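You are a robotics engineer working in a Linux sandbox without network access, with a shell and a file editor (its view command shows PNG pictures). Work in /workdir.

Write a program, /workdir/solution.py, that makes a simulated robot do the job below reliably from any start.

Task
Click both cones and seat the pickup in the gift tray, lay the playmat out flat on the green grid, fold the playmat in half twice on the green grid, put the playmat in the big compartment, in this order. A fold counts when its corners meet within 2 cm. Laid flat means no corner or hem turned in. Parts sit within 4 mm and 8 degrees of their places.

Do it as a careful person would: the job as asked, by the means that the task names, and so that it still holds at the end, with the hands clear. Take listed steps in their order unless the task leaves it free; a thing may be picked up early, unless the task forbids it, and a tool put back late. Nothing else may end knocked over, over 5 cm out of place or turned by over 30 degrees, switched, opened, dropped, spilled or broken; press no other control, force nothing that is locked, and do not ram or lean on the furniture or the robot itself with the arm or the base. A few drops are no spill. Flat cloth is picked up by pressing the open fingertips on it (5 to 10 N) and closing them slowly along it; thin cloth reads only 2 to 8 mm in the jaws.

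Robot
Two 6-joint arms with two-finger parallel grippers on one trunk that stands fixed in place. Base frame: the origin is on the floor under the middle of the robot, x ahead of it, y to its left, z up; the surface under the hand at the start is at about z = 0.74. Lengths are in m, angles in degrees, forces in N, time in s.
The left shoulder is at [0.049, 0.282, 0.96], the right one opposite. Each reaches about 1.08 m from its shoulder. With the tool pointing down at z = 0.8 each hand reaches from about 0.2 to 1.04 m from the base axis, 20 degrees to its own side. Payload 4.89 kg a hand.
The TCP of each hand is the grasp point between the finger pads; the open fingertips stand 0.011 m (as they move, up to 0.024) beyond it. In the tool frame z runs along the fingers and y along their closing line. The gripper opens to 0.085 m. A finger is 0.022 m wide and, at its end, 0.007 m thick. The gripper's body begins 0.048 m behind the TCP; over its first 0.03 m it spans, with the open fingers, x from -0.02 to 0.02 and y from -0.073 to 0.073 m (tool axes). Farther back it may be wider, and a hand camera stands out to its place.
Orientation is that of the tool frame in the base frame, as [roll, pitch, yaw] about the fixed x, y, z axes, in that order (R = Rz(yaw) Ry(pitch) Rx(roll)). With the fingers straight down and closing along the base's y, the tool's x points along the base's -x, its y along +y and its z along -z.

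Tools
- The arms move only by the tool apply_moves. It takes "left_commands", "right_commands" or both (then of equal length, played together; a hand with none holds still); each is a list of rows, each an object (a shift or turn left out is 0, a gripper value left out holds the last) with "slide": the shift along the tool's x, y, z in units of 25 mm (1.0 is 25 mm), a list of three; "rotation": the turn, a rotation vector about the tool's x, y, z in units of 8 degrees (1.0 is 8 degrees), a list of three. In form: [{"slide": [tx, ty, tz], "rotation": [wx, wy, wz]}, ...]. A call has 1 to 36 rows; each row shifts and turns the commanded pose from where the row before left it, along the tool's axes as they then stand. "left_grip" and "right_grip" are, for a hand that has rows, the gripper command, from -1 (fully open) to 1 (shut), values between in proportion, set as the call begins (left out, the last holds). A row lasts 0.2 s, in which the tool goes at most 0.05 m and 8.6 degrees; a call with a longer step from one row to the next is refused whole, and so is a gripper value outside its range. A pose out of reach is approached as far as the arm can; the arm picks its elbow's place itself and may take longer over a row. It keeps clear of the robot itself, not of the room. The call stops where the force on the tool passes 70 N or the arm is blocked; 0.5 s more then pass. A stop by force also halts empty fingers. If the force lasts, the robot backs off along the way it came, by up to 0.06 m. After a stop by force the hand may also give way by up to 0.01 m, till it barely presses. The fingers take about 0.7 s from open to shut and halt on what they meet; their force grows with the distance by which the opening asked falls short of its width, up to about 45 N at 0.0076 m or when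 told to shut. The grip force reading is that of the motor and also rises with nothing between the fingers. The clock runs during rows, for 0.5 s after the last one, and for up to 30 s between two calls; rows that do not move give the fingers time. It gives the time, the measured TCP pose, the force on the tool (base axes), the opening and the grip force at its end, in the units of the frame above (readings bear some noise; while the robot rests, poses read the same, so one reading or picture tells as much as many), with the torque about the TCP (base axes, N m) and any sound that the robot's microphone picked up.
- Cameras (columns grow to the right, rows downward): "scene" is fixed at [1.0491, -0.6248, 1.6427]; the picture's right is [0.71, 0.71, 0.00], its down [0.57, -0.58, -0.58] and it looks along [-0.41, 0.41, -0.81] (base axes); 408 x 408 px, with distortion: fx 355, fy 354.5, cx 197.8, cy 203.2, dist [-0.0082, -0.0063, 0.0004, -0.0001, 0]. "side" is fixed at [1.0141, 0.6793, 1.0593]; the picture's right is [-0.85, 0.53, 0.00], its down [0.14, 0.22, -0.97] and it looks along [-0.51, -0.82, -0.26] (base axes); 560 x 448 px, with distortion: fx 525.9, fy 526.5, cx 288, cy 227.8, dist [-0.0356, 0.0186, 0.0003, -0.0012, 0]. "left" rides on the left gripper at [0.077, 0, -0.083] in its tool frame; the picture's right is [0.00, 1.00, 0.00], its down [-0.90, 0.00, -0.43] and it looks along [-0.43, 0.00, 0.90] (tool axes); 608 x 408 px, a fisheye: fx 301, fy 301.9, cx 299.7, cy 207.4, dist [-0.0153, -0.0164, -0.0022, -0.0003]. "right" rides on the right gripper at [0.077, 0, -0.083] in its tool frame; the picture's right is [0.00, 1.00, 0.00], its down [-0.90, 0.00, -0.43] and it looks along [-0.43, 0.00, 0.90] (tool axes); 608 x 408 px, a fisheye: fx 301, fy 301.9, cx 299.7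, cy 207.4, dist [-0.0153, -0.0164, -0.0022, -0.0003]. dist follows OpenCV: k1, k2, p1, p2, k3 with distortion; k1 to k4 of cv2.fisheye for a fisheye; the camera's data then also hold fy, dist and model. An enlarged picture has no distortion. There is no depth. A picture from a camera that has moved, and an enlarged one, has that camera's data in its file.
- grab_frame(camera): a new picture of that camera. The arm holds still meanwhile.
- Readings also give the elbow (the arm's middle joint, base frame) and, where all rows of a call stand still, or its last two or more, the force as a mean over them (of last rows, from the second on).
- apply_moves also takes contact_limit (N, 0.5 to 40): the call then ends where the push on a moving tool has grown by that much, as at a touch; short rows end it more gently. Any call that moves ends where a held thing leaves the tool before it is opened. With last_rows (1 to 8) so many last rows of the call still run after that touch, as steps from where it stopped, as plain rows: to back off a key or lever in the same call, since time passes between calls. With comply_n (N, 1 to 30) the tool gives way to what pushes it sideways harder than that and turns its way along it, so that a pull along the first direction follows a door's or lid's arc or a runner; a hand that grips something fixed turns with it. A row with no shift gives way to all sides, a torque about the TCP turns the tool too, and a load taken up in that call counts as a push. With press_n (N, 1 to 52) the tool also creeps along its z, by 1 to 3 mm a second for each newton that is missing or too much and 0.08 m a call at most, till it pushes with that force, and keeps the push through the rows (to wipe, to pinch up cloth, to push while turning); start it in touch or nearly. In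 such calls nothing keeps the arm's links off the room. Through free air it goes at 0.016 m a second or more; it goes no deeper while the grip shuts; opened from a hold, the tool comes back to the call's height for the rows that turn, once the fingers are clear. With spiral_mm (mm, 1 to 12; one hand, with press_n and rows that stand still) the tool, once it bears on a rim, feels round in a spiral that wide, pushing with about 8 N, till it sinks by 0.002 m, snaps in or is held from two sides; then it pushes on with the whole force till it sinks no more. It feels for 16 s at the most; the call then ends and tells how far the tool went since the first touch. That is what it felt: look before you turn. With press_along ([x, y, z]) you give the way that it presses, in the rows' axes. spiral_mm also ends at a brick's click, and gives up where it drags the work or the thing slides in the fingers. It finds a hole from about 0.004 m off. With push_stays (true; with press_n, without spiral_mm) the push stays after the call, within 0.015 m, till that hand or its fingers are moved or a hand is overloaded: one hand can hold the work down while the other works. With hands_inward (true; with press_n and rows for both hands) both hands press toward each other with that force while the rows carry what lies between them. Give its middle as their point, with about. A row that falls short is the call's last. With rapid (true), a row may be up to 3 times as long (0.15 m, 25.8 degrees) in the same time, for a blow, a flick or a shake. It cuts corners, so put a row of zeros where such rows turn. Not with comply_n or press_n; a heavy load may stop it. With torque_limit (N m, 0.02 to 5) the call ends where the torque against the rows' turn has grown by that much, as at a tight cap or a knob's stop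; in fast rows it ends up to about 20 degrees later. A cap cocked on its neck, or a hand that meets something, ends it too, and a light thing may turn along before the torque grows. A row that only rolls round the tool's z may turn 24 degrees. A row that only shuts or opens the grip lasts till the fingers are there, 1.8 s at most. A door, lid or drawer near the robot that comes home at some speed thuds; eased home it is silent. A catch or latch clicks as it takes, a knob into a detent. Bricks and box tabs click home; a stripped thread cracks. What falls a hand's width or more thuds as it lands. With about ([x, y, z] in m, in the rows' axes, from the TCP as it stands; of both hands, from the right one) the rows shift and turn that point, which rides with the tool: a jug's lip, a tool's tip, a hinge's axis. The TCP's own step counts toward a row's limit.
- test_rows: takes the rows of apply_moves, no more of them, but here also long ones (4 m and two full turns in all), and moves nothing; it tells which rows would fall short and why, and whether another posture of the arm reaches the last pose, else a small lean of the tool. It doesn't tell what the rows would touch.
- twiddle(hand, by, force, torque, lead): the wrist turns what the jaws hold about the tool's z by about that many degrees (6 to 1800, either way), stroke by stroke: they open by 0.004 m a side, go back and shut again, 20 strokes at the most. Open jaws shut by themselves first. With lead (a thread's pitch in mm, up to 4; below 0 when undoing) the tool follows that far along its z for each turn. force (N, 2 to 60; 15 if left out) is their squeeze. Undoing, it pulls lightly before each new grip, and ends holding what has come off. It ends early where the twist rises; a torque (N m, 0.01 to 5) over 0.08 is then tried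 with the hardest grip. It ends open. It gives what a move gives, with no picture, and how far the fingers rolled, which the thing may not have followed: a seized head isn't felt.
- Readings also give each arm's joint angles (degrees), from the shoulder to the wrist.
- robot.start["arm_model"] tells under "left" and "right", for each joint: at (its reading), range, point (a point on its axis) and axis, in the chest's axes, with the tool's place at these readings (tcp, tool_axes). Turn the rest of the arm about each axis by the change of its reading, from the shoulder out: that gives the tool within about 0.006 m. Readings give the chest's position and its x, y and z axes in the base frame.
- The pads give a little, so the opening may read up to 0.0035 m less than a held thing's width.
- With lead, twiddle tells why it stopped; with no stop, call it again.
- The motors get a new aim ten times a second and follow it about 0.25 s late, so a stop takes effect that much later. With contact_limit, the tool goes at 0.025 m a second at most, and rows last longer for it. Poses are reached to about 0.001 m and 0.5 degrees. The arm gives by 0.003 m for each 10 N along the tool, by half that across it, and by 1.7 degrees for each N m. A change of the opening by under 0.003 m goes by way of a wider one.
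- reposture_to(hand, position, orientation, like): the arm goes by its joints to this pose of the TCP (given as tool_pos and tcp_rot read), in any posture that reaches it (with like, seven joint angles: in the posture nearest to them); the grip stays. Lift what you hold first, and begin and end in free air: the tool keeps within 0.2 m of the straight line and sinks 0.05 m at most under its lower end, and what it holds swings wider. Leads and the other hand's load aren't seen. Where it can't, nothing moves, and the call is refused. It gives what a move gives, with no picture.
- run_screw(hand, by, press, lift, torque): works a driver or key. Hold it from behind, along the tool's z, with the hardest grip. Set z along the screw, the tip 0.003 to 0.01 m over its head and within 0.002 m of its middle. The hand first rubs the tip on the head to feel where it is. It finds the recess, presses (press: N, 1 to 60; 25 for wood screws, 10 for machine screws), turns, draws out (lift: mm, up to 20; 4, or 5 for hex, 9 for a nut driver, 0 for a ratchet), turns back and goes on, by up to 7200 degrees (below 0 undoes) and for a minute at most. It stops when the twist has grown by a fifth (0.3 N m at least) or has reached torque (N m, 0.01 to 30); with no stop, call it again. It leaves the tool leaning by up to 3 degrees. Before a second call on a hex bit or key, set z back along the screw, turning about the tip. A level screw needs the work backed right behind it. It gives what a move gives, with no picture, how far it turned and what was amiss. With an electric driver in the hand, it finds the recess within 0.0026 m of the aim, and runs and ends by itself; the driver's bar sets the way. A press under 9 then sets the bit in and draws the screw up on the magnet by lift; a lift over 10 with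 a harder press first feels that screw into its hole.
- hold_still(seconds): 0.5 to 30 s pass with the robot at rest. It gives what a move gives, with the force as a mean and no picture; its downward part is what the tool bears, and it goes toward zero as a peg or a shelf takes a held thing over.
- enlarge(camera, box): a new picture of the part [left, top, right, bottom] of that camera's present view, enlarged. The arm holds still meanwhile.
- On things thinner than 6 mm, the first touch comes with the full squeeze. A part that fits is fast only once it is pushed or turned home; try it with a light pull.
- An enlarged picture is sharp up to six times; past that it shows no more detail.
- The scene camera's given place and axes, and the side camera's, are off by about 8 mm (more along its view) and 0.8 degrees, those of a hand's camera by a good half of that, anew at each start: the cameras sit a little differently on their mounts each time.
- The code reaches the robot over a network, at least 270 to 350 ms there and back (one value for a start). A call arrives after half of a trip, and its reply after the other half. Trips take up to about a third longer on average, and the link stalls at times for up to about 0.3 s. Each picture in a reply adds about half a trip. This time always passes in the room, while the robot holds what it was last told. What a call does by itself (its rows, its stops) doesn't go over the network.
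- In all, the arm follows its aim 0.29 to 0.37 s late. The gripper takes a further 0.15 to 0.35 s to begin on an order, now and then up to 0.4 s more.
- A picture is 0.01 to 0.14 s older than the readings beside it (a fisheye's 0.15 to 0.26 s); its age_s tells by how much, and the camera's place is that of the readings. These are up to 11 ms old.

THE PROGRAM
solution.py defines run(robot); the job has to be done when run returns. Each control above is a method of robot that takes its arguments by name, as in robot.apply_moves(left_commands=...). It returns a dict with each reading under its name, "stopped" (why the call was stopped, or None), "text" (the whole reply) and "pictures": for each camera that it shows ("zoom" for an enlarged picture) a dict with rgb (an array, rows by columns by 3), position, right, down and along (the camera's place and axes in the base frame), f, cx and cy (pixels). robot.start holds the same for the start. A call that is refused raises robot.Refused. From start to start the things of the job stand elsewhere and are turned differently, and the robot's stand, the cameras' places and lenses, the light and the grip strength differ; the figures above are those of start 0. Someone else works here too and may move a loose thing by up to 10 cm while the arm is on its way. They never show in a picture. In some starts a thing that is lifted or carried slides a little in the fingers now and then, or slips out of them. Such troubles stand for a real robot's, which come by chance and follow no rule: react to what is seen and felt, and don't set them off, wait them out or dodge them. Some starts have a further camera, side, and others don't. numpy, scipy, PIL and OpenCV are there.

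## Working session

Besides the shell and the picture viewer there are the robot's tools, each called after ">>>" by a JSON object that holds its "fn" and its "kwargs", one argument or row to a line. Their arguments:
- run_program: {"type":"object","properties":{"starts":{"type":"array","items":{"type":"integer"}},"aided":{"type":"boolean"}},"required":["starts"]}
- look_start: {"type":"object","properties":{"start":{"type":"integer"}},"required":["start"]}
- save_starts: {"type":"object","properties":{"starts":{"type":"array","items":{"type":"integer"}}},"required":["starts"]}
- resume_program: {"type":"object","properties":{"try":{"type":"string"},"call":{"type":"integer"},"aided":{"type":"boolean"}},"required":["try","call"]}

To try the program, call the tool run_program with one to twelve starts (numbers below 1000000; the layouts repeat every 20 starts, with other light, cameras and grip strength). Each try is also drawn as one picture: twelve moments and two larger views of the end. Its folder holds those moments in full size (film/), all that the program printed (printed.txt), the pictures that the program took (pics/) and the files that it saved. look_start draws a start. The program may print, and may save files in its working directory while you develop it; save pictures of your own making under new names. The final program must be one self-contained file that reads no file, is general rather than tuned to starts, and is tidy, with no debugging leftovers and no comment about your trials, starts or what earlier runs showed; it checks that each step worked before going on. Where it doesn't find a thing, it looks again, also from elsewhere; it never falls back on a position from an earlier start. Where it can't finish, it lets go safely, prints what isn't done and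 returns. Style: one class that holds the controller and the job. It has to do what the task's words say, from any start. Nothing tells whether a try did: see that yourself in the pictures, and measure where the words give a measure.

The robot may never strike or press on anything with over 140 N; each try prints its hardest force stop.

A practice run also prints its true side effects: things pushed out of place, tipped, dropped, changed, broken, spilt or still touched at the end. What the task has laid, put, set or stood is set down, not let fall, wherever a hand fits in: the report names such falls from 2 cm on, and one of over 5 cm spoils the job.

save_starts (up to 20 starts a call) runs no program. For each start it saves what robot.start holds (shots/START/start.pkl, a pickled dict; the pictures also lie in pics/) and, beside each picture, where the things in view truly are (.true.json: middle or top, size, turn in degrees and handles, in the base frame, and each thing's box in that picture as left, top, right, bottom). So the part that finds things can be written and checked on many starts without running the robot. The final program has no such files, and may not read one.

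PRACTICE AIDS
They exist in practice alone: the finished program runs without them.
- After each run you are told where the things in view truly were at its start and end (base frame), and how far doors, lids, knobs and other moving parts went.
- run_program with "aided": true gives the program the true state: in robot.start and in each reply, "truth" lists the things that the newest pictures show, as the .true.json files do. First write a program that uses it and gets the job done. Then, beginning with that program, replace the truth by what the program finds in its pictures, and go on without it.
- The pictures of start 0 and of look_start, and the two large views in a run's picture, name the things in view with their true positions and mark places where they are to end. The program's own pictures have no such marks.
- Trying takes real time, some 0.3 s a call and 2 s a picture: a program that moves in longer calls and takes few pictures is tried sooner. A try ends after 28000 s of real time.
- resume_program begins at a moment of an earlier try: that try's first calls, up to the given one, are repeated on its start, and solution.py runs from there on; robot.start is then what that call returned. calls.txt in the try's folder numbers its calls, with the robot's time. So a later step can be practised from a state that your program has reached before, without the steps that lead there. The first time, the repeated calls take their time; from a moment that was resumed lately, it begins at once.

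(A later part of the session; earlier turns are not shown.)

```bash
cd /workdir && cat src/f_mat.py
```

```text
    # ---------------------------------------------------- handling the playmat
    #
    # Two hands share a hem: the direction way points outward from it, and grips gives for each hand its side
    # (1 is to the left of that direction) and its yaw from that direction.

    def pinch(self, goals, layers=1, force=7, opening=PINCH):
        """Presses the open fingertips on the cloth at these poses (hand -> pose) and shuts them; tells whether all hold it."""
        def over(gap):
            rise = layers * LAYER + gap + tip_length(opening) - SHUT_TIP
            return {hand: p + [0, 0, rise + 0.011 * math.sin(math.radians(norm(p[4:]))), 0, 0, 0] for hand, p in goals.items()}

        routes = {hand: self.route(hand, p, TABLE + 0.1) for hand, p in over(0.03).items()}
        if not self.move(routes, grips=dict.fromkeys(goals, opening), speed=0.18, settle=2) or not self.follow([over(0.001)], speed=0.06):
            self.log('pinch blocked', self.reading['stopped'])
            return False
        self.rest(goals, 2, press_n=force)
        self.rest(goals, grip=0.004 + 0.003 * layers, press_n=force)
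        self.rest(goals, grip=0)
        self.move({hand: [self.raised(hand, 0.01)] for hand in goals}, speed=0.05)
        for hand in goals: self.say('pinched', hand)
        return self.holds(goals)

    def holds(self, hands):
        return all(0.0012 < self.width(hand) < 0.025 for hand in hands)

    def release(self, hands, opening=PINCH):
        self.rest(hands, grip=opening)
        self.move({hand: [self.raised(hand, 0.07)] for hand in hands}, speed=0.15)

    def carry(self, steps, speed, **options):
        """Takes cloth through these poses; tells whether it got there, still held."""
        return self.follow(steps, speed=speed, **options) and self.holds(steps[0])

    def abreast(self, grips, middle, way, half, splay=0):
        """Poses with the fingertips on the table, on a line across a direction; with a splay the fingers point inward."""
        splay = splay if isinstance(splay, dict) else {1: splay, -1: splay}
        return {hand: leaning(pose(middle + side * half * heading(way + 90), TABLE + SHUT_TIP, way + yaw), way - 90 * side, splay[side])
                for hand, (side, yaw) in grips.items()}

    def lifted(self, poses, height, ways=None, shift=0, lean=0):
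        """Such poses raised, shifted each in its direction with the fingers pointing back by lean, and eased into reach."""
        ways = ways or dict.fromkeys(poses, 0)
        return {hand: self.eased(hand, leaning(p + np.r_[shift * heading(ways[hand]), height, 0, 0, 0], ways[hand] + 180, lean))
                for hand, p in poses.items()}

    def swinging(self, grips, middles, ways, half, height, splay=0):
        """Poses that take hanging cloth from one place and direction to another."""
        count = 2 + int(abs(ways[1] - ways[0]) / 20)
        return [self.lifted(self.abreast(grips, middle, way, half, splay), height)
                for middle, way in zip(np.linspace(*middles, count), np.linspace(*ways, count))]

    def laying(self, ends, way, length, drag, floor=0):
        """Poses along which cloth that hangs by this length lands foot first and is drawn out flat toward the poses ends."""
        return [self.lifted(ends, floor + share * length, dict.fromkeys(ends, way), -run * (length + drag))
                for share, run in ((1.1, 1), (0.97, 0.92), (0.7, 0.55), (0.4, 0.23))]

    def landing(self, ends, flaps, floor, lean):
        """The last poses of a lay: the pinched folds are tipped toward their flaps, so that these come to lie outward."""
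        return [self.lifted(ends, floor + 0.022, flaps, -0.006, 0.75 * lean), self.lifted(ends, floor + 0.006 + lean / 7000, flaps, 0, lean)]

    def lay_off(self, ends, flaps, floor, lean):
        """Lets go of the landed folds and presses them flat."""
        self.rest(ends, grip=0.014 + floor)
        self.follow([self.lifted(ends, floor + 0.04, flaps, 0.0007 * lean, lean), self.lifted(ends, floor + 0.05, flaps)], speed=0.1)
        self.peek('free')
        self.press([self.lifted(ends, floor + 0.028, flaps, 0.002), self.lifted(ends, floor + 0.004, flaps, 0.014)])

    def press(self, steps):
        """Brings the nearly shut fingertips down along these poses, presses the cloth flat and lifts them off."""
        self.follow(steps, speed=0.07, grips=dict.fromkeys(steps[0], 0.006))
        self.rest(steps[0], 2, press_n=5)
        self.move({hand: [self.raised(hand, 0.06)] for hand in steps[0]}, speed=0.12)

    def plan_strokes(self, strokes):
        """Poses in which the shut fingertips begin and end two strokes, each (from, to); None if the hands can't make them."""
        strokes = sorted(strokes, key=lambda stroke: -stroke[0][1])
        for splay, order in itertools.product((0, 10, 20, 30), (strokes, strokes[::-1])):
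            if order[0][0][1] < order[1][0][1] - 0.06:
                continue
            choices = []
            for hand, stroke, other in zip(HANDS, order, order[::-1]):
                inward, easiest = bearing(other[0] - stroke[0]), self.easiest_yaw(hand, stroke[0])
                yaw = easiest + wrap(inward + 90 - easiest, 180)
                choices.append([[self.eased(hand, leaning(pose(xy, TABLE + SHUT_TIP, yaw + turn), inward, splay)) for xy in stroke]
                                for turn in (0, math.copysign(180, easiest - yaw))])
            for left, right in itertools.product(*choices):
                steps = [{'left': a, 'right': b} for a, b in zip(left, right)]
                if self.margin(steps) > 0.008:
                    return steps
        return None

    def rub(self, strokes, force, layers=1):
        """Presses the shut fingertips of both hands on the cloth and draws them along; a stroke of no length holds it down."""
        steps = self.plan_strokes(strokes)
        self.log('rub', np.round(strokes, 3).tolist(), steps and {hand: p[3:].round() for hand, p in steps[0].items()})
        if steps is None:
            return False
        over = [{hand: p + [0, 0, layers * LAYER + gap + 0.011 * math.sin(math.radians(norm(p[4:]))), 0, 0, 0] for hand, p in steps[0].items()}
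                for gap in (0.03, 0.002)]
        routes = {hand: self.route(hand, p, TABLE + 0.1) for hand, p in over[0].items()}
        down = self.move(routes, grips=dict.fromkeys(HANDS, 0.003), settle=2) and self.follow(over[1:], speed=0.07)
        if down:
            self.rest(HANDS, 2, press_n=force)
            self.move({hand: [self.aim[hand] + steps[1][hand] - steps[0][hand]] for hand in HANDS}, speed=0.04, press_n=force, settle=1)
            for hand in HANDS: self.say('rubbed', hand)
        self.move({hand: [self.raised(hand, 0.06)] for hand in HANDS}, speed=0.12)
        return down

    def grip_choices(self, stops, half):
        """The ways for two hands to share a hem, their jaws closing across it, that the wrists can take through stops."""
        for side, left, right in itertools.product((1, -1), *[range(-450, 451, 180)] * 2):
            grips = {'left': (side, left), 'right': (-side, right)}
            if all(self.can_turn(hand, pose(middle + s * half * heading(way + 90), 0, way + turn))
                   for middle, way in stops for hand, (s, turn) in grips.items()):
                yield grips

    def give_up(self, way):
        """After a hold has failed: lays down what still hangs from a hand, drawn out over the grid."""
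        self.log('GIVE UP', self.reading['stopped'], [self.width(hand) for hand in HANDS])
        holding = [hand for hand in HANDS if self.holds([hand])]
        height = max([self.aim[hand][2] - TABLE - SHUT_TIP for hand in holding], default=0)
        if height > 0.03:
            for hand in set(HANDS) - set(holding):
                self.go(hand, *self.route(hand, self.parking(hand)), grip=PINCH)
            middle = np.mean([self.aim[hand][:2] for hand in holding], 0)
            shift = self.grid[:2] + (-0.02, -0.03) + min(height / 2, 0.15) * heading(way) - middle
            ends = {hand: pose(self.aim[hand][:2] + shift, TABLE + SHUT_TIP, self.aim[hand][3]) for hand in holding}
            self.follow(self.laying(ends, way, height / 1.1, 0) + [self.lifted(ends, 0.012)], speed=0.15)
        self.release(HANDS)
        return False

    # ------------------------------------------------ laying the playmat flat

    def spot_heap(self, pics):
        """Middle and turn of the heaped mat, and whether all of it was in view; None if it doesn't show."""
        step = 0.003
        points = lattice(np.array([0.75, 0, 0]), (0.9, 1.6), step)
        spots = at_height(points, TABLE + 0.022)
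        sightings = []
        for pic in pics:
            green = colour(pic, 'lime') & (pic['hsv'][..., 1] > 0.25) & ~pic['hidden']
            for patch in patches(cleaned(sample(pic, green, spots) > 0.5, 1), 16, 400)[:1]:
                middle, _, yaw = cv2.minAreaRect(points[patch].astype(np.float32))
                whole = not (sample(pic, ~pic['hidden'], spots) < 1)[grown(patch, 2)].any()
                sightings.append((patch.sum(), np.array([*middle, wrap(yaw, 90)]), whole))
        return max(sightings, key=lambda sighting: sighting[0])[1:] if sightings else None

    def find_heap(self, hand):
        """Looks for the heaped mat and then at it from straight above; gives its middle and turn."""
        seen = self.search(self.spot_heap)
        for height in (0.24, 0.3, 0.34):
            require(seen, 'the playmat was not found')
            self.travel({hand: self.within_reach(hand, pose(seen[0][:2] - [0.02, 0], TABLE + height))}, settle=1, grips={hand: OPEN})
            self.log('heap', seen)
            seen = self.spot_heap([self.look(hand)]) or self.search(self.spot_heap)
            if seen and seen[1]:
                break
        require(seen, 'the playmat was not found')
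        self.log('heap', seen)
        return seen[0]

    def fetch_mat(self):
        """Takes the heaped mat by a fold on the side that faces the grid, and draws it onto the grid."""
        hand = 'left'
        heap = self.find_heap(hand) - [0, 0, 3]
        at, yaw = heap[:2] + turned((0, -0.066 + 0.005 * V['across']), heap[2]), heap[2] + 90 * (not V['across'])
        self.travel({hand: self.eased(hand, pose(at, TABLE + 0.09, yaw))}, TABLE + 0.09, grips={hand: 0.034 if V['across'] else 0.05}, settle=1)
        self.go(hand, self.eased(hand, pose(at, TABLE + 0.045, yaw)), speed=0.1)
        self.rest([hand], grip=0.001)
        self.say('heap', hand)
        if self.holds([hand]):
            self.tow(hand, heap[2] - 90)
        else:
            self.release([hand])

    def tow(self, hand, way):
        """Draws the mat that one hand holds over the grid toward the robot, so that its far end trails out open."""
        x, y = self.grid[:2]
        y -= 0.04
        at, yaw = self.aim[hand][:2], self.aim[hand][3]
        turn = wrap(180 - way)
        h = V['tow']
        stops = [(at, 0.06, 0), (at + 0.08 * heading(way), h, 0), ((x + 0.14, y + 0.07), h, 0.3), ((x + 0.04, y + 0.01), h, 0.65),
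                 ((x - 0.07, y), 0.85 * h, 0.95), ((x - 0.16, y), 0.5 * h, 1), ((x - 0.175, y), 0.02, 1)]
        self.go(hand, *[self.eased(hand, pose(xy, TABLE + SHUT_TIP + height, yaw + share * turn)) for xy, height, share in stops], speed=0.15)
        self.say('towed', hand)
        self.release([hand], 0.06)

    def bed(self, way):
        """Where the middle of the open mat is to lie when its length runs in this direction."""
        return self.grid[:2] + ((-0.005, -0.035) if abs(wrap(way, 180)) < 45 else (-0.035, -0.04))

    def unrolling(self, grips, way, half, length):
        """Poses that lay the hanging mat out in this direction, with the held hem landing flat ahead of the fingers."""
        last = self.bed(way + 90 * (length < MAT.mean())) + (length / 2 - V['depth'] - V['pull']) * heading(way)
        ends, ahead = self.abreast(grips, last, way, half, 14 * (half < 0.085)), dict.fromkeys(HANDS, way)
        hang = length - V['depth'] - 0.01
        steps = self.laying(ends, way, hang, 0.03)
        if abs(wrap(way)) < 10 and V['scrape']:
            edge = self.grid[0] - GRID[0] / 2 - 0.01 - last[0]
            steps[:3] = [self.lifted(ends, height, ahead, edge + run) for height, run in
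                         ((hang + 0.04, -0.065), (hang - 0.13, -0.065), (hang - 0.12, 0.03), (hang - 0.1, 0.13), (hang - 0.14, 0.23))]
        return steps + [self.lifted(ends, height, ahead, 0, lean) for height, lean in ((0.032, -25), (0.008, -25), (0.004, 0))]

    def plan_spread(self, chart):
        """The best way to take the mat near two corners of one hem and lay it out; None if there is none."""
        choices = []
        for flaw, pair in self.mat_hems(chart):
            way = bearing(pair[1]['tip'] - pair[-1]['tip']) - 90
            outs, points = {}, {}
            for side, corner in pair.items():
                outs[side] = way + np.clip(wrap(corner['ways'][side > 0] + 90 * side - way), -35, 35)
                slant = np.clip(side * wrap(corner['ways'][side < 0] - outs[side] - 180), -10, 25)
                inset = V['inset'] + V['depth'] * math.tan(math.radians(slant))
                points[side] = corner['tip'] - V['depth'] * heading(outs[side]) - side * inset * heading(outs[side] + 90)
            choices += [(flaw + abs(turn) / 400 + 0.8 * (abs(wrap(way + turn)) > 45), pair, points, outs, way, way + turn)
                        for turn in wrap(np.array([0, 90, -90, 180]) - way) if abs(turn) < 125]
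        for flaw, pair, points, outs, way, final in sorted(choices, key=lambda choice: choice[0])[:16]:
            middle, half = (points[1] + points[-1]) / 2, min(norm(points[1] - points[-1]) / 2, 0.11)
            start, splay = self.bed(final) - (MAT[0] / 2 + 0.03) * heading(final), 12 * (half < 0.1)
            plans = []
            for grips in self.grip_choices([(middle, way), (start, final), (start + MAT[0] * heading(final), final)], 0.12):
                goals = {hand: leaning(pose(points[side], TABLE + SHUT_TIP, outs[side] + yaw), outs[side] - 90 * side, splay)
                         for hand, (side, yaw) in grips.items()}
                if min(self.margin([{hand: p}]) for hand, p in goals.items()) < 0:
                    continue
                leant = leaning(goals['left'], bearing(goals['right'][:2] - goals['left'][:2]), 30) + [0, 0, 0.014, 0, 0, 0]
                together = self.clearance(goals) > 0.005
                lift = [self.lifted(self.abreast(grips, middle - back * heading(way), way, max(half, 0.06), splay), height) for back, height in ((0.01, 0.08), (0.06, 0.24))]
                lift += self.swinging(grips, (middle - 0.1 * heading(way), start), (way, final), max(half, 0.06), HANG, splay)[1:]
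                margin = self.margin(lift + self.unrolling(grips, final, 0.12, MAT[0]) + ([] if together else [{'left': leant, 'right': goals['right']}]))
                if margin > 0:
< truncated lines 234-317 >
...    self.note('scan', chart, self.mat_corners(chart) if chart else ())
            self.mark('scan')
            if chart is None or (outside(self.grid, GRID, chart['points'][chart['cloth']]) < 0).mean() < 0.4:
                self.fetch_mat()
                spreads += 1
                continue
            blunt = self.blunt_corners(chart)
            if blunt is not None:
                if done.count('tauten') < 2 and self.tauten(chart):
                    done.append('tauten')
                elif blunt and done.count('smooth') < 1:
                    done.append('smooth')
                    for corner in blunt:
                        self.ear_shot(corner[0])
                        self.smooth(*corner)
                        self.ear_shot(corner[0])
                else:
                    return chart
                continue
            plan = self.plan_spread(chart)
            require(plan, 'the playmat lies out of reach')
            if norm(plan['pair'][1]['tip'] - plan['pair'][-1]['tip']) < MAT[1] - 0.025 and done.count('open') < 2 and self.open_hem(plan['pair']):
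                done.append('open')
                continue
            done, spreads = [], spreads + 1
            if spreads <= V['rounds']:
                self.spread(plan)
        require(False, 'the playmat could not be laid flat')

    # ------------------------------------------------------ folding the playmat

    def halfway(self, chart, way, side, length, inset):
        """The point that halves the cloth's length along a direction, at this inset from its edge on one side."""
        middle = chart['points'][chart['cloth']].mean(0)
        u, v = (turned(chart['rim'] - middle, -way) * [1, side]).T
        runs = np.arange(-length / 2 - 0.04, length / 2 + 0.04, MAP_STEP)
        edge = np.array([v[np.abs(u - run) < 0.002].max(initial=0) for run in np.clip(runs, 0.04 - length / 2, length / 2 - 0.04)])
        edge = ndimage.gaussian_filter1d(edge, 8)
        line = middle + turned(np.stack([runs, side * (edge - 0.032)], 1), way)
        inside = np.flatnonzero(read(chart, 'cloth', line))
        arc = np.append(0, np.cumsum(norm(np.diff(line, axis=0))))
        point = line[np.abs(arc - (arc[inside[0]] + arc[inside[-1]]) / 2).argmin()]
        return point + side * (0.032 - inset) * heading(way + 90)

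    def bow(self, chart, way):
        """How far the middle of the hem that faces this direction stands out beyond its corners."""
        tips = self.tips(chart, way)
        line = (tips[1] + tips[-1]) / 2 + np.arange(-0.04, 0.04, 0.0005)[:, None] * heading(way)
        return read(chart, 'cloth', line).sum() * 0.0005 - 0.04

    def plan_fold(self, chart, alongs, length, finals, layers, closed=None):
        """The best way to take the cloth at both ends of the line that halves its length, and to lay it down doubled; or None.

        alongs lists, best first, the directions of the half that is to end below, and finals the directions in which the crease may
        end with the places of the doubled cloth. If the cloth is double already, closed is the direction of its crease.
        """
        hang = (length - PINCH) / 2
        for (final, centre), way in itertools.product(finals, alongs):
            plans = []
            loose = 0 if closed is None else -1 if wrap(closed - way) > 0 else 1
            insets = {side: 0.02 if not loose else V['insetN'] if side == loose else V['insetC'] for side in (1, -1)}
            ends = {side: self.halfway(chart, way, side, length, insets[side]) for side in (1, -1)}
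            ends = {side: end + np.clip(self.shifts.get((layers, side, round(way / 90) % 4), 0), -0.008, 0.008) * heading(way) for side, end in ends.items()}
            way += wrap(bearing(ends[1] - ends[-1]) - 90 - way)
            final = way + wrap(final - way)
            if abs(final - way) > 115:
                continue
            middle, half = (ends[1] + ends[-1]) / 2, norm(ends[1] - ends[-1]) / 2
            crease, ahead = centre + (length / 4 - 0.02) * heading(final), dict.fromkeys(HANDS, final)
            start = crease - (hang + V['drag']) * heading(final)
            for least in (0, 8, 16):
                splay = least
                for grips in self.grip_choices([(middle, way), (start, final), (crease, final)], half):
                    goals, last = self.abreast(grips, middle, way, half, splay), self.abreast(grips, crease, final, half + 0.001, splay)
                    lift = [self.lifted(goals, 0.6 * hang)] + self.swinging(grips, (middle, start), (way, final), half + 0.001, hang + 0.03, splay)
                    lay = self.laying(last, final, hang, V['drag']) + self.landing(last, ahead, layers * LAYER, V['lean'] * (layers == 1))
                    margin = self.margin([goals])
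                    if margin > 0:
                        margin = min(margin, self.margin(lift + lay))
                    if margin > 0:
                        plans.append(((-round(min(margin, 0.01), 3), least, sum(abs(p[3]) for p in goals.values())),
                                      {'goals': goals, 'lift': lift, 'lay': lay, 'ends': last, 'from': way, 'way': final,
                                       'crease': crease, 'half': half, 'loose': loose, 'grips': grips, 'length': length}))
            if plans:
                best = min(plans, key=lambda plan: plan[0])
                self.log('fold plan', round(best[1]['from']), round(best[1]['way']), best[0])
                return best[1]
        return None

    def overhang(self, plan):
        """For each hand that holds up the cloth's middle: how far the cloth reaches from it, in the plan's direction and against it."""
        reaches = {}
        for hand, (side, _) in plan['grips'].items():
            pic = self.look(hand)
            runs, insets = np.meshgrid(np.arange(0.05, 0.22, MAP_STEP), np.arange(0, 0.02, 0.002) + (0.01 if plan['loose'] else 0))
            lime = colour(pic, 'lime') & ~pic['hidden']
            reaches[hand] = []
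            for sense in (1, -1):
                spots = self.fingertips(hand)[:2] + turned(np.stack([sense * runs, -side * insets], -1), plan['from'])
                cloth = cleaned(sample(pic, lime, at_height(spots, TABLE + LAYER)) > 0.5, 1)
                reaches[hand].append(runs[cloth].max(initial=0))
        self.log('overhang', {hand: (np.array(r) * 1000).round().tolist() for hand, r in reaches.items()}, [self.width(hand) for hand in HANDS])
        return reaches

    def take_middle(self, plan, layers):
        """Pinches the cloth at both ends of its middle line and raises it to a tent; if that is lopsided, lays it back."""
        goals, way = plan['goals'], plan['from']
        if layers == 1:
            held = self.pinch(goals, 1, 8, V['open1'])
        elif V['first'] is None:
            held = self.pinch(goals, 2, V['force2'], V['open2'])
        else:
            closed, loose = sorted(HANDS, key=lambda hand: plan['grips'][hand][0] == plan['loose'])
            self.travel(self.lifted(goals, 0.04), TABLE + 0.1, grips=dict.fromkeys(HANDS, V['open2']))
            held = (self.pinch({closed: goals[closed]}, 2, V['force2'], V['open2']) and self.go(closed, self.raised(closed, V['first']), speed=0.08)
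                    and self.peek('first') and self.pinch({loose: goals[loose]}, 2, V['force2'], V['open2']))
        self.peek('pinched')
        if held and self.carry([self.lifted(goals, 0.04)], 0.08, settle=3):
            self.peek('tent')
            reaches = self.overhang(plan)
            errors = {plan['grips'][hand][0]: ahead - behind for hand, (ahead, behind) in reaches.items()}
            if max(map(abs, errors.values())) < 0.016 and (layers == 1 or min(map(self.width, HANDS)) > 0.0029) or plan['last']:
                return True
            for side, error in errors.items():
                if abs(error) > 0.016:
                    key = layers, side, round(way / 90) % 4
                    self.shifts[key] = self.shifts.get(key, 0) + math.copysign(0.006, error)
        self.follow([self.lifted(goals, 0.004 * layers)], speed=0.08)
        self.rest(HANDS, 2, press_n=4)
        self.rest(HANDS, grip=0.05, press_n=4)
        self.move({hand: [self.raised(hand, 0.06)] for hand in HANDS}, speed=0.12)
        self.peek('back')
        for hand, (side, _) in plan['grips'].items():
            at = goals[hand][:2] - side * 0.02 * heading(way + 90)
            self.rub([(at + sense * (plan['length'] / 2 - 0.062) * heading(way), at + sense * (plan['length'] / 2 - 0.035) * heading(way)) for sense in (1, -1)], 3, layers)
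        return False

    def fold(self, plan, layers):
        """Lifts the cloth by its middle, so that its halves hang together, and lays it down; tells whether that went through."""
        if not (self.carry(plan['lift'], 0.15, settle=3) and self.peek('hang') and self.carry(plan['lay'], 0.1) and self.peek('laid')):
            return self.give_up(plan['way'])
        if layers == 1:
            self.lay_off(plan['ends'], dict.fromkeys(HANDS, plan['way']), layers * LAYER, V['lean'])
        else:
            self.rest(HANDS, 2, press_n=3)
            self.move({hand: [self.raised(hand, 0.004)] for hand in HANDS}, speed=0.05)
            self.release(HANDS, 0.024)
            self.peek('standing', 'right')
        return True

    def fold_once(self, chart):
        x, y = self.grid[:2]
        self.shifts = {}
        along = self.box_of(chart)[0][2]
        alongs = sorted((along, along + 180), key=lambda way: -self.bow(chart, way))
        finals = [(way, np.array([x - 0.04, y + shift])) for way in (90, -90, 180, 0) for shift in (-0.03, 0.0, -0.06)]
        for attempt in range(2):
            plan = self.plan_fold(chart, alongs, MAT[0], finals, 1)
            require(plan, 'the playmat lies out of reach for folding')
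            if self.take_middle(dict(plan, last=attempt == 1), 1):
                return plan if self.fold(plan, 1) else None
            chart = self.scan()
            self.note('again', chart)

    def fold_again(self, chart, first):
        x, y = self.grid[:2]
        finals = [(way, np.array([x + ahead, y + shift])) for way, ahead in ((180, -0.04), (0, -0.04)) for shift in (-0.03, 0.02, -0.08)]
        for attempt in range(2):
            plan = self.plan_fold(chart, (first + 90, first - 90), MAT[1], finals, 2, first)
            require(plan, 'the playmat lies out of reach for folding')
            if self.take_middle(dict(plan, last=attempt == 1), 2):
                return plan if self.fold(plan, 2) else None
            chart = self.scan(2)
            self.note('again', chart)

    def stow(self, fold):
        """Takes the folded mat by its last crease, which still stands up, and lays it in the big compartment."""
        hand, length, way, side = 'right', MAT[1] / 2, fold['way'], -fold['loose']
        offset, tilt = side * V['offset'], V['tilt']
        at = fold['crease'] + offset * heading(way + 90)
        hang = (length - 0.02) * math.cos(math.radians(tilt)) + (MAT[0] / 4 + abs(offset)) * math.sin(math.radians(tilt))

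        def held(xy, height, way, share, yaw):
            return {hand: self.eased(hand, leaning(pose(xy, TABLE + SHUT_TIP + height, way + yaw), way + 90 * side, share * tilt))}

        plans = []
        for final, yaw in itertools.product(way + wrap(self.tray[2] - way, 90) + np.array([0, -90, 90]), (90, -90, 270, -270, 450, -450)):
            end, drag = self.compartment()[:2] + (length / 2 - 0.02) * heading(final) + offset * heading(final + 90), final + side * tilt
            goals, ends, ahead = held(at, 0, way, 0, yaw), held(end, 0, final, 0, yaw), {hand: final}
            back = heading(way + side * tilt)
            steps = [held(at - run * hang * back, rise * hang, way + side * tilt * rise, rise, yaw) for run, rise in ((0.05, 0.3), (0.35, 0.75))]
            count = 2 + int(abs(final - way) / 20)
            steps += [held(xy, hang + 0.075, turn + side * tilt, 1, yaw) for xy, turn in
                      zip(np.linspace(at - 0.6 * hang * back, end - 0.9 * hang * heading(drag), count), np.linspace(way, final, count))]
            steps += [held(end - run * hang * heading(drag), TRAY_FLOOR + 0.005 + rise * hang, final + side * tilt * rise, rise, yaw)
                      for rise, run in ((1.05, 1.02), (0.95, 0.95), (0.7, 0.58), (0.4, 0.25))]
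            steps += self.landing(ends, ahead, TRAY_FLOOR + 3 * LAYER, 25)
            if self.margin([goals] + steps) > 0:
                plans.append((abs(wrap(drag - 180)) + abs(goals[hand][3] - self.easiest_yaw(hand, goals[hand])) / 4, len(plans), goals, ends, ahead, steps))
        require(plans, 'the folded playmat lies out of reach')
        *_, goals, ends, ahead, steps = min(plans)
        self.travel(self.lifted(goals, 0.05), grips={hand: 0.04}, settle=1)
        self.follow([self.lifted(goals, 0.008)], speed=0.06, settle=1)
        self.rest([hand], grip=0)
        self.say('regripped', hand)
        self.peek('regripped', hand)
        if not (self.holds([hand]) and self.carry(steps[:3], 0.12, settle=2) and self.peek('carried') and self.carry(steps[3:-6], 0.14, settle=2)
                and self.carry(steps[-6:], 0.1) and self.peek('laid')):
            return False
        self.lay_off(ends, ahead, TRAY_FLOOR + 3 * LAYER, 25)
        return True

    # ------------------------------------------------------------ the gift tray

    def slide_tray(self, by):
        """Clamps a wall of the big compartment and slides the gift tray over the table."""
        hand = 'right'
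        for attempt in range(3):
            walls = [((0, (TRAY[1] - TRAY_WALL) / 2), 0), *[((side * (TRAY[0] - TRAY_WALL) / 2, COMPARTMENT_Y), 90) for side in (1, -1)]]
            local, turn = min(walls, key=lambda wall: abs(wrap(self.tray[2] + wall[1], 180)) + 100 * self.in_tray(wall[0])[1])
            goal = pose(self.in_tray(local), TABLE + 0.018 + SHUT_TIP, wrap(self.tray[2] + turn, 180))
            self.hover(hand, goal, goal[3], TABLE + 0.085, 0.03)
            self.go(hand, goal, contact_limit=4, settle=1)
            if not self.reading['stopped']:
                self.rest([hand], grip=0)
                self.say('wall', hand)
                if self.holds([hand]):
                    before = self.measured(hand)
                    self.go(hand, before + np.r_[by, 0, 0, 0, 0], speed=0.1, settle=2)
                    self.say('slid', hand)
                    self.tray[:2] += self.measured(hand)[:2] - before[:2]
                    self.let_go(hand, 0.025)
                    return
            self.let_go(hand, 0.03)
            self.renew_tray(hand)
        require(False, 'the gift tray could not be slid')

    def clear_grid(self):
        """Slides the gift tray off the grid if it stands in the playmat's way."""
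        overlap = rectangle(self.tray, TRAY)[:, 1].max() - (self.grid[1] - GRID[1] / 2)
        if overlap > 0.015:
            self.slide_tray((0, -overlap - 0.015))
```

```bash
cd /workdir && sed -n 230,322p src/f_mat.py; cat src/e_matview.py; cat dev/tail.py
```

```text
                lift = [self.lifted(self.abreast(grips, middle - back * heading(way), way, max(half, 0.06), splay), height) for back, height in ((0.01, 0.08), (0.06, 0.24))]
                lift += self.swinging(grips, (middle - 0.1 * heading(way), start), (way, final), max(half, 0.06), HANG, splay)[1:]
                margin = self.margin(lift + self.unrolling(grips, final, 0.12, MAT[0]) + ([] if together else [{'left': leant, 'right': goals['right']}]))
                if margin > 0:
                    plans.append(((not together, -round(min(margin, 0.011), 3), sum(abs(p[3]) for p in goals.values())),
                                  {'pair': pair, 'goals': goals, 'leant': None if together else leant, 'grips': grips, 'lift': lift, 'start': start, 'way': final}))
            if plans:
                self.log('spread plan', round(flaw, 2), round(way), round(final), min(plans, key=lambda plan: plan[0])[0], {side: p.round(3) for side, p in points.items()})
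                return min(plans, key=lambda plan: plan[0])[1]
        return None

    def open_hem(self, pair):
        """Draws two corners apart, so that the pleats in the hem between them come out."""
        line = pair[1]['tip'] - pair[-1]['tip']
        along, short = line / norm(line), MAT[1] + 0.008 - norm(line)
        aside = np.clip((self.bed(0) - (pair[1]['tip'] + pair[-1]['tip']) / 2) @ along, -short / 2, short / 2)
        strokes = []
        for side, corner in pair.items():
            at = corner['tip'] + 0.024 * heading(corner['ways'][0] + wrap(corner['ways'][1] - corner['ways'][0]) / 2)
            strokes.append((at, at + (aside + side * short / 2) * along + 0.012 * turned(along, -90)))
        return self.rub(strokes, 4)

    def tauten(self, chart):
        """Draws the ends of a hem, or of a diagonal, apart if they lie too near each other; tells whether that was needed."""
        frame, _ = self.box_of(chart)
        ahead, behind = self.tips(chart, frame[2]), self.tips(chart, frame[2] + 180)
        tips = np.array([behind[1], ahead[-1], ahead[1], behind[-1]])
        ideal = rectangle(np.zeros(3), MAT)
        short, first, second = max((norm(ideal[a] - ideal[b]) - norm(tips[a] - tips[b]) - 0.006 * (b - a == 2), a, b)
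                                   for a, b in itertools.combinations(range(4), 2))
        self.log('tauten', round(short, 3), first, second)
        if short < 0.017:
            return False
        middle = tips.mean(0)
        ideal = middle + turned(ideal * 1.01, math.degrees(math.atan2(cross(ideal, tips - middle).sum(), (ideal * (tips - middle)).sum())))
        strokes = []
        for k, other in ((first, second), (second, first)):
            along, inward = (tips[k] - tips[other]) / norm(tips[k] - tips[other]), (middle - tips[k]) / norm(middle - tips[k])
            at = tips[k] + 0.028 * inward
            strokes.append((at, at + (max((ideal[k] - tips[k]) @ along, 0) + 0.003) * along))
        return self.rub(strokes, 3)

    def spread(self, plan):
        """Takes the mat near two corners, lets it hang, draws the hem taut and lays the mat out."""
        goals, grips, way = plan['goals'], plan['grips'], plan['way']
        if plan['leant'] is None:
            held = self.pinch(goals)
        else:
            self.make_way('left', goals['left'])
            held = self.pinch({'left': goals['left']}) and self.go('left', plan['leant'], speed=0.08) and self.pinch({'right': goals['right']})
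        if not held or not self.carry(plan['lift'], 0.18, settle=2):
            return self.give_up(way)
        self.follow([self.lifted(self.abreast(grips, plan['start'], way, 0.165), HANG)], contact_limit=2.5)
        half = norm(np.subtract(*[self.fingertips(hand) for hand in HANDS])) / 2 - 0.002
        for hand in HANDS: self.say('stretched %.3f' % half, hand)
        length = MAT[0] if half < MAT.mean() / 2 - V['inset'] else MAT[1]
        steps = self.unrolling(grips, way, half, length)
        if not self.holds(HANDS) or not self.carry(steps[:2], 0.15, settle=2) or not self.peek('down') or not self.carry(steps[2:-2], 0.15, settle=2) or not self.carry(steps[-2:], 0.06):
            return self.give_up(way)
        self.rest(HANDS, 2, press_n=5)
        for opening in (0.025, PINCH + 0.008):
            self.rest(HANDS, grip=opening, press_n=5)
        pull = {hand: np.r_[V['pull'] * heading(way) + 0.004 * side * heading(way + 90), 0, 0, 0, 0] for hand, (side, _) in grips.items()}
        self.move({hand: [self.aim[hand] + pull[hand]] for hand in HANDS}, speed=0.06, press_n=4)
        self.move({hand: [self.raised(hand, 0.07)] for hand in HANDS}, speed=0.12)
        return True

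    def fingertips(self, hand):
        now = self.measured(hand)
        return now[:3] + attitude(now).apply([0, 0, SHUT_TIP])

    def smooth(self, tip, out):
        """Brushes a corner that stands up outward and presses it down."""
        options = []
        for hand, yaw in itertools.product(HANDS, wrap(out + 90, 180) + np.array([0, -180, 180])):
            ends = {hand: pose(tip, TABLE + SHUT_TIP, yaw)}
            steps = [self.lifted(ends, height, {hand: out}, shift) for shift, height in ((-0.042, 0.04), (-0.042, 0.01), (-0.015, 0.0055), (0.004, 0.003))]
            options.append((self.margin(steps) < 0, norm(steps[-1][hand][4:]), norm(tip - self.base[hand][:2]) + abs(yaw) / 1000, len(options), hand, steps))
        *_, hand, steps = min(options)
        self.travel(steps[0], TABLE + 0.1, grips={hand: 0.006})
        self.press(steps[1:])

    def lay_flat(self):
        """Works on the mat till it lies open on the grid with no corner or hem turned in; gives its chart."""
        done, spreads = [], 0
        while spreads <= V['rounds']:
            chart = self.scan()
            self.note('scan', chart, self.mat_corners(chart) if chart else ())
            self.mark('scan')
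            if chart is None or (outside(self.grid, GRID, chart['points'][chart['cloth']]) < 0).mean() < 0.4:
                self.fetch_mat()
                spreads += 1
                continue
    # ------------------------------------------------------ seeing the playmat

    def overview(self, pics, level):
        """A map of the grid and its surroundings, each spot from the nearest camera that sees it: points and masks."""
        points = lattice(np.r_[self.grid[:2], 0], GRID + 0.24, MAP_STEP)
        spots = at_height(points, level)
        blind = np.array([sample(pic, ~pic['hidden'], spots) < 1 for pic in pics])
        best = np.argmin(10 * blind + [norm(spots - pic['position']) for pic in pics], 0)
        rgb = np.take_along_axis(np.array([sample(pic, pic['rgb'], spots) for pic in pics]), best[None, ..., None], 0)[0]
        chart = {'points': points, 'rgb': rgb, 'hsv': cv2.cvtColor(cv2.GaussianBlur(rgb, (0, 0), 0.7), cv2.COLOR_RGB2HSV),
                 'seen': ~blind.all(0), 'grid': outside(self.grid, GRID, points) < -0.003}
        chart['bare'] = colour(chart, 'teal') | (~chart['grid'] & (chart['hsv'][..., 1] < 0.12) & (chart['hsv'][..., 2] > 0.62))
        return chart

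    def chart(self, pics, level):
        """Such a map with the cloth marked on it; None if it doesn't show."""
        chart = self.overview(pics, level)
        lime = cleaned(colour(chart, 'lime') & chart['seen'], 1)
        new = chart['seen'] & ~chart['bare'] & ~self.clutter
        road = cleaned(new & colour(chart, 'road') & (chart['hsv'][..., 1] < 0.35) & (chart['hsv'][..., 2] > 0.3), 2)
        cloth = lime | cleaned(chart['grid'] & new, 3) | (road & grown(lime, 55))
        found = [patch for patch in patches(~cleaned(~cloth, 2), 1, 4000) if (patch & lime).sum() > 1500]
        if not found:
            return None
        cloth = ndimage.binary_fill_holes(found[0])
        border = ndimage.distance_transform_edt(~(shrunk(cloth, 3) & ~grown(lime, 3))) * MAP_STEP - 0.003
        return dict(chart, cloth=cloth, lime=lime & cloth, rim=rim_of(chart, cloth), border=border)

    def from_above(self):
        x, y = self.grid[:2]
        return self.sweep([(x - 0.04, y + 0.13, y - 0.13, TABLE + 0.33, 0)])

    def note_clutter(self):
        """Notes what stands on and round the empty grid, so that it is not taken for cloth later."""
        chart = self.overview(self.from_above(), TABLE + LAYER)
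        self.clutter = grown(cleaned(chart['seen'] & ~chart['bare'], 6), 4)

    def scan(self, layers=1):
        """Looks at the mat on the grid with both hands."""
        return self.chart(self.from_above(), TABLE + layers * LAYER)

    def mat_corners(self, chart):
        """The points of the cloth's outline, in the order of the rim.

        Each has its tip, its index on the rim, the rim's directions on and back, and how unlike a true corner it looks.
        """
        rim = chart['rim']
        hull = cv2.convexHull(rim.astype(np.float32))
        ahead, behind = np.roll(rim, -20, 0) - rim, np.roll(rim, 20, 0) - rim
        angles = np.degrees(np.arctan2(cross(ahead, behind), (ahead * behind).sum(1))) % 360
        corners = []
        for k in np.flatnonzero((angles == ndimage.minimum_filter1d(angles, 41, mode='wrap')) & (angles < 150)):
            hems = [rim[(k + sense * np.arange(12, 46)) % len(rim)] for sense in (1, -1)]
            ways = [bearing(hem[-10:].mean(0) - hem[:10].mean(0)) for hem in hems]
            span = (ways[1] - ways[0] + 30) % 360 - 30
            inside = rim[k] + np.array([[r * heading(ways[0] + share * span) for share in np.linspace(0.25, 0.75, 5)]
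                                        for r in np.linspace(0.008, 0.04, 9)])
            if span < 155 and cv2.pointPolygonTest(hull, tuple(rim[k]), True) < 0.008:
                flaws = [2 * (1 - read(chart, 'lime', inside).mean()), (0.045 - read(chart, 'border', rim[k])) / 0.04,
                         (abs(span - 85) - 25) / 40, min((angles[k] - span - 18) / 40, 0.5)]
                corners.append({'tip': rim[k], 'index': k, 'ways': ways, 'flaw': np.maximum(flaws, 0).sum()})
        return corners

    def mat_hems(self, chart):
        """Pairs of corners (side -> corner), each with how unlike a whole, straight hem they and the rim between them look."""
        rim, hems = chart['rim'], []
        for first, second in itertools.permutations(self.mat_corners(chart), 2):
            between = rim[(first['index'] + np.arange((second['index'] - first['index']) % len(rim))) % len(rim)]
            line = second['tip'] - first['tip']
            if 0.11 < norm(line) < MAT[0] + 0.03 and len(between) < 0.55 * len(rim):
                bulge = cross(between - first['tip'], line) / norm(line)
                flaws = [(bulge.max() - 0.015) / 0.03, (-bulge.min() - 0.04) / 0.04, (0.2 - norm(line)) / 0.15,
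                         2 * (0.85 - (read(chart, 'border', between) > 0.008).mean()), 0.3 * (norm(line) > MAT.mean())]
                hems.append((first['flaw'] + second['flaw'] + np.maximum(flaws, 0).sum(), {-1: first, 1: second}))
        return hems

    def box_of(self, chart):
        """Middle and turn (x along the long side), and size, of the least rectangle round the cloth."""
        middle, size, yaw = cv2.minAreaRect(chart['points'][chart['cloth']].astype(np.float32))
        return np.array([*middle, wrap(yaw + 90 * (size[0] < size[1]), 180)]), np.array(sorted(size, reverse=True))

    def tips(self, chart, way):
        """The rim's points that stand out farthest ahead to the left (1) and ahead to the right (-1) of a direction."""
        return {side: chart['rim'][(chart['rim'] @ heading(way + 42 * side)).argmax()] for side in (1, -1)}

    def blunt_corners(self, chart):
        """For a mat that lies open as a whole, its corners that are turned in, as (tip, outward direction); else None."""
        frame, size = self.box_of(chart)
        area = chart['cloth'].sum() * MAP_STEP ** 2 / MAT.prod()
        corners = [(tip, way + 45 * side) for way in frame[2] + np.array([0, 180]) for side, tip in self.tips(chart, way).items()]
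        borders = [read(chart, 'border', tip) for tip, _ in corners]
        least = read(chart, 'border', chart['rim']).min()
        self.log('flatness', frame.round(3), size.round(3), round(area, 3), np.round(borders, 3), round(least, 3), round(outside(self.grid, GRID, chart['rim']).max(), 3))
        if np.abs(size - MAT).max() > 0.045 or area < 0.85 or min(borders) < 0.03:
            return None
        return [corner for corner, border in zip(corners, borders) if border < V['border']]
    # ---- dev only
    def log(self, *a):
        print(round(self.reading['clock'], 1), *a)

    def say(self, tag, h):
        l = self.reading
        extra = [x for x in l['text'].split('\n') if not x.startswith(('left', 'right', 'clock', 'chest'))]
        print(round(l['clock'], 1), tag, h, self.measured(h).round(4).tolist(), 'F', l[h + '_force'], 'w', l[h + '_gripper_width'], 'gf', l[h + '_grip_force'], extra)

    def peek(self, tag, near=None):
        _peeks[0] += 1
        if PEEK and near:
            _peeks[0] -= 1
            c = closeup(self, tag, self.fingertips(near) * [1, 1, 0] + [0, -0.04, TABLE + 0.02], 60 if 'side' in CAMS else 40, 'side' if 'side' in CAMS else 'scene')
            if c is not None: print(round(self.reading['clock'], 1), tag, (c - [0, 0, TABLE]).round(3).tolist())
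        elif PEEK and 'side' in CAMS:
            c = snap(self, f'{_peeks[0]:02d}_{tag}', 'side', [110, 90, 430, 410])
        elif PEEK:
            c = snap(self, f'{_peeks[0]:02d}_{tag}', 'scene', [80, 70, 330, 320])
        else:
            return True
        if c is not None: print('     gaps', gaps(c))
        return True

    def ear_shot(self, tip):
        c = closeup(self, 'ear', at_height(tip, TABLE), 20, 'side' if 'side' in CAMS else 'scene') if PEEK else None
        if c is not None: truth(self, 'ear')

    def mark(self, name, **extra):
        _marks[name] = _marks.get(name, -1) + 1
        self.extra = extra
        save_state(self, f'{name}{_marks[name]}' if name == 'scan' else name)

    def note(self, tag, chart, corners=(), marks=()):
        _peeks[0] += 1
        c = truth(self, tag)
        if c is not None: print('     gaps', gaps(c))
        if chart is None: return
        im = draw(chart, corners, None, marks)
        if c is not None:
            for k, p in enumerate(c):
                q = (p[:2] - chart['points'][0, 0]) / MAP_STEP
                at = (int(im.shape[1] - 1 - round(q[1])), int(im.shape[0] - 1 - round(q[0])))
                cv2.circle(im, at, 2, (0, 0, 0), -1); cv2.putText(im, 'ABCD'[k], (at[0] + 5, at[1]), 0, 0.4, (0, 0, 0))
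        cv2.imwrite(f'x_{_peeks[0]:02d}_{tag}.png', im[50:-50, 50:-50])

_peeks = [0]
_marks = {}
PEEK = True
CAMS = ['side']
import pickle as _pk
np.set_printoptions(suppress=True, linewidth=200)
_dev = GiftSetPacker.develop
_count = [0]
def _develop(self, hand, raw):
    _count[0] += 1
    _pk.dump({'hand': hand, 'raw': raw, 'reading': {k: v for k, v in self.reading.items() if k != 'pictures'},
              'state': {k: v for k, v in vars(self).items() if k not in ('robot', 'reading', 'first')}}, open(f'p{_count[0]:03d}.pkl', 'wb'))
    self.pic_no = _count[0]
    return _dev(self, hand, raw)
GiftSetPacker.develop = _develop

_truth = {}
class _Spy:
    def __init__(self, robot):
        self._r = robot
        self.start, self.Refused = robot.start, robot.Refused
        self.n = 0
    def __getattr__(self, name):
        f = getattr(self._r, name)
        def call(**kw):
            r = f(**kw)
            self.n += 1
            for t in r.get('truth') or []:
                _truth[t['name']] = t
            return r
        return call

def truth(j, tag=''):
    t = _truth.get('playmat')
    if t:
        print(round(j.reading['clock'], 1), 'call', j.robot.n, 'pic', _count[0], tag, 'TRUE', ((np.array(t['own_corners']) - [0, 0, TABLE]) * 1000).round().astype(int).tolist(), t.get('lies_open'))
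        return np.array(t['own_corners'])

def top(j, name, hand='right'):
    x, y = j.grid[:2]
    j.travel({hand: pose((x - 0.08, y), TABLE + 0.33)}, settle=1, grips={hand: OPEN})
    pic = j.zoom(hand, at_height((x, y), TABLE), 0.25)
    cv2.imwrite(f'x_{name}.png', (pic['rgb'][..., ::-1] * 255).astype(np.uint8))
    return truth(j, name)

def snap(j, name, cam='side', box=None):
    rep = j.robot.grab_frame(camera=cam) if box is None else j.robot.enlarge(camera=cam, box=box)
    cv2.imwrite(f'x_{name}.png', rep['pictures'][cam if box is None else 'zoom']['rgb'][..., ::-1])
    return truth(j, name)

def pinch(j, goals, opening, force=7, steps=None, tag='pinch'):
    hands = list(goals)
    z = TABLE + tip_length(opening)
    j.travel({h: pose(g[:2], z + 0.012, g[2]) for h, g in goals.items()}, grips=dict.fromkeys(hands, opening), settle=1)
    for h in hands:
        j.go(h, j.raised(h, -0.012), speed=0.05)
        j.rest([h], 3, press_n=force)
        j.say(tag + ' pressed', h)
        for w in steps or (0,):
            j.rest([h], 2, grip=w, press_n=force)
        j.say(tag + ' shut', h)

def pinch2(j, goals, opening, force=7, tag='pinch'):
    hands = list(goals)
    z = TABLE + tip_length(opening)
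    j.travel({h: pose(g[:2], z + 0.012, g[2]) for h, g in goals.items()}, grips=dict.fromkeys(hands, opening), settle=1)
    j.move({h: [j.raised(h, -0.011)] for h in hands}, speed=0.05, press_n=force, settle=2)
    for h in hands: j.say(tag + ' pressed', h)
    j.rest(hands, 1, grip=0, press_n=force)
    for h in hands: j.say(tag + ' shut', h)

def top(j, name, hand=None):
    x, y = j.grid[:2]
    pics = j.sweep([(x - 0.05, y + 0.15, y - 0.15, TABLE + 0.33, 0)])
    pts = at_height(lattice(j.grid, (0.56, 0.6), 0.001), TABLE + 0.002)
    ims = [sample(p, p['rgb'], pts) for p in pics]
    cost = [sample(p, p['hidden'], pts) * 5 + (np.abs(project(p, pts) - p['centre']) > p['centre'] - 8).any(-1) * 5 + norm(pts - p['position']) for p in pics]
    im = np.where((cost[0] < cost[1])[..., None], *ims)
    im = (im[::-1, ::-1, ::-1] * 255).astype(np.uint8).copy()
    c = truth(j, name)
    if c is not None:
        for k, p in enumerate(turned(c[:, :2] - j.grid[:2], -j.grid[2])):
            at = (int(round(300 - p[1] * 1000)), int(round(280 - p[0] * 1000)))
            cv2.circle(im, at, 4, (255, 0, 255), 1); cv2.putText(im, 'ABCD'[k], (at[0] + 5, at[1]), 0, 0.4, (255, 0, 255))
    cv2.imwrite(f'x_{name}.png', im)
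    return c

def corner_shots(j, corners, tag, z=0.12):
    x, y = j.grid[:2]
    for k, c in enumerate(corners):
        h = 'left' if c[1] > y else 'right'
        j.hover(h, c[:2], 0, TABLE + z)
        pic = j.zoom(h, at_height(c, TABLE), 0.05)
        cv2.imwrite(f'x_{tag}{k}.png', (pic['rgb'][..., ::-1] * 255).astype(np.uint8))

def pair(centre, way, half, z, yaws):
    return {h: pose(np.asarray(centre) + SIDE[h] * half * heading(way + 90), TABLE + z, yaws[h] + way) for h in HANDS}

def go2(j, *ps, **kw):
    ok = j.move({h: [p[h] for p in ps] for h in HANDS}, **kw)
    if not ok: print('NOT ok', j.reading['stopped'], j.measured('left').round(3), j.measured('right').round(3))

def gaps(c):
    return {a + b: round(float(norm(c['ABCD'.index(a)] - c['ABCD'.index(b)])) * 1000) for a, b in itertools.combinations('ABCD', 2)}

V = dict(across=0, tow=0.18, scrape=1, insetC=0.01, open1=0.044, open2=0.044, first=0.015, iron='wipe', wipe=3, splayN=8, insetN=0.012, force2=12, tilt=18, align=0, lean=40, depth=0.04, inset=0.024, back=0.012, tip=20, pull=0.045, rounds=4, border=0.05, inset1=0.024, inset2=0.023, bias1=0, bias2=0, drag=0.04, offset=0, depth3=0.02)
import os as _os, time as _time
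def save_state(j, name):
    _pk.dump({k: v for k, v in vars(j).items() if k not in ('robot', 'reading', 'room')}, open(f'state_{name}.pkl', 'wb'))
    print('STATE', name, 'call', j.robot.n, 'clock', j.reading['clock'], 'wall', round(_time.time() - _t0))
_t0 = _time.time()
import sys as _sys, traceback as _tb
RUN, START = [int(x) for x in _os.path.basename(_os.getcwd()).split('_start')] if '_start' in _os.getcwd() else (0, 0)
def logged(f):
    def run(robot):
        out, _sys.stdout = _sys.stdout, open('log.txt', 'w', buffering=1)
        try:
            f(_Spy(robot))
        except Exception:
            _tb.print_exc(file=_sys.stdout); print('EXC', _tb.format_exc().splitlines()[-1], file=out)
        print('wall', round(_time.time() - _t0), _time.ctime())
        _sys.stdout = out
    return run
def restored(robot, run, name):
    j = GiftSetPacker.__new__(GiftSetPacker)
    vars(j).update(_pk.load(open(f'/workdir/runs/{run:03d}_start{START}/state_{name}.pkl', 'rb')))
    j.robot, j.reading = robot, robot.start
    return j

def closeup(j, name, point, half=45, cam='side'):
    c = CAM0[cam]
    d = np.asarray(point, float) - c['position']
    u, v = c['cx'] + c['f'] * (d @ c['right']) / (d @ c['along']), c['cy'] + c['f'] * (d @ c['down']) / (d @ c['along'])
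    h, w = c['rgb'].shape[:2]
    u, v = np.clip(u, half, w - half), np.clip(v, half, h - half)
    _peeks[0] += 1
    rep = j.robot.enlarge(camera=cam, box=[int(u - half), int(v - half), int(u + half), int(v + half)])
    cv2.imwrite(f'x_{_peeks[0]:02d}_{name}.png', rep['pictures']['zoom']['rgb'][..., ::-1])
    return np.array(_truth['playmat']['own_corners']) if 'playmat' in _truth else None
CAM0 = {}
def fingertips(j, h):
    p = j.measured(h)
    return p[:3] + attitude(p).apply([0, 0, tip_length(j.width(h))])
```

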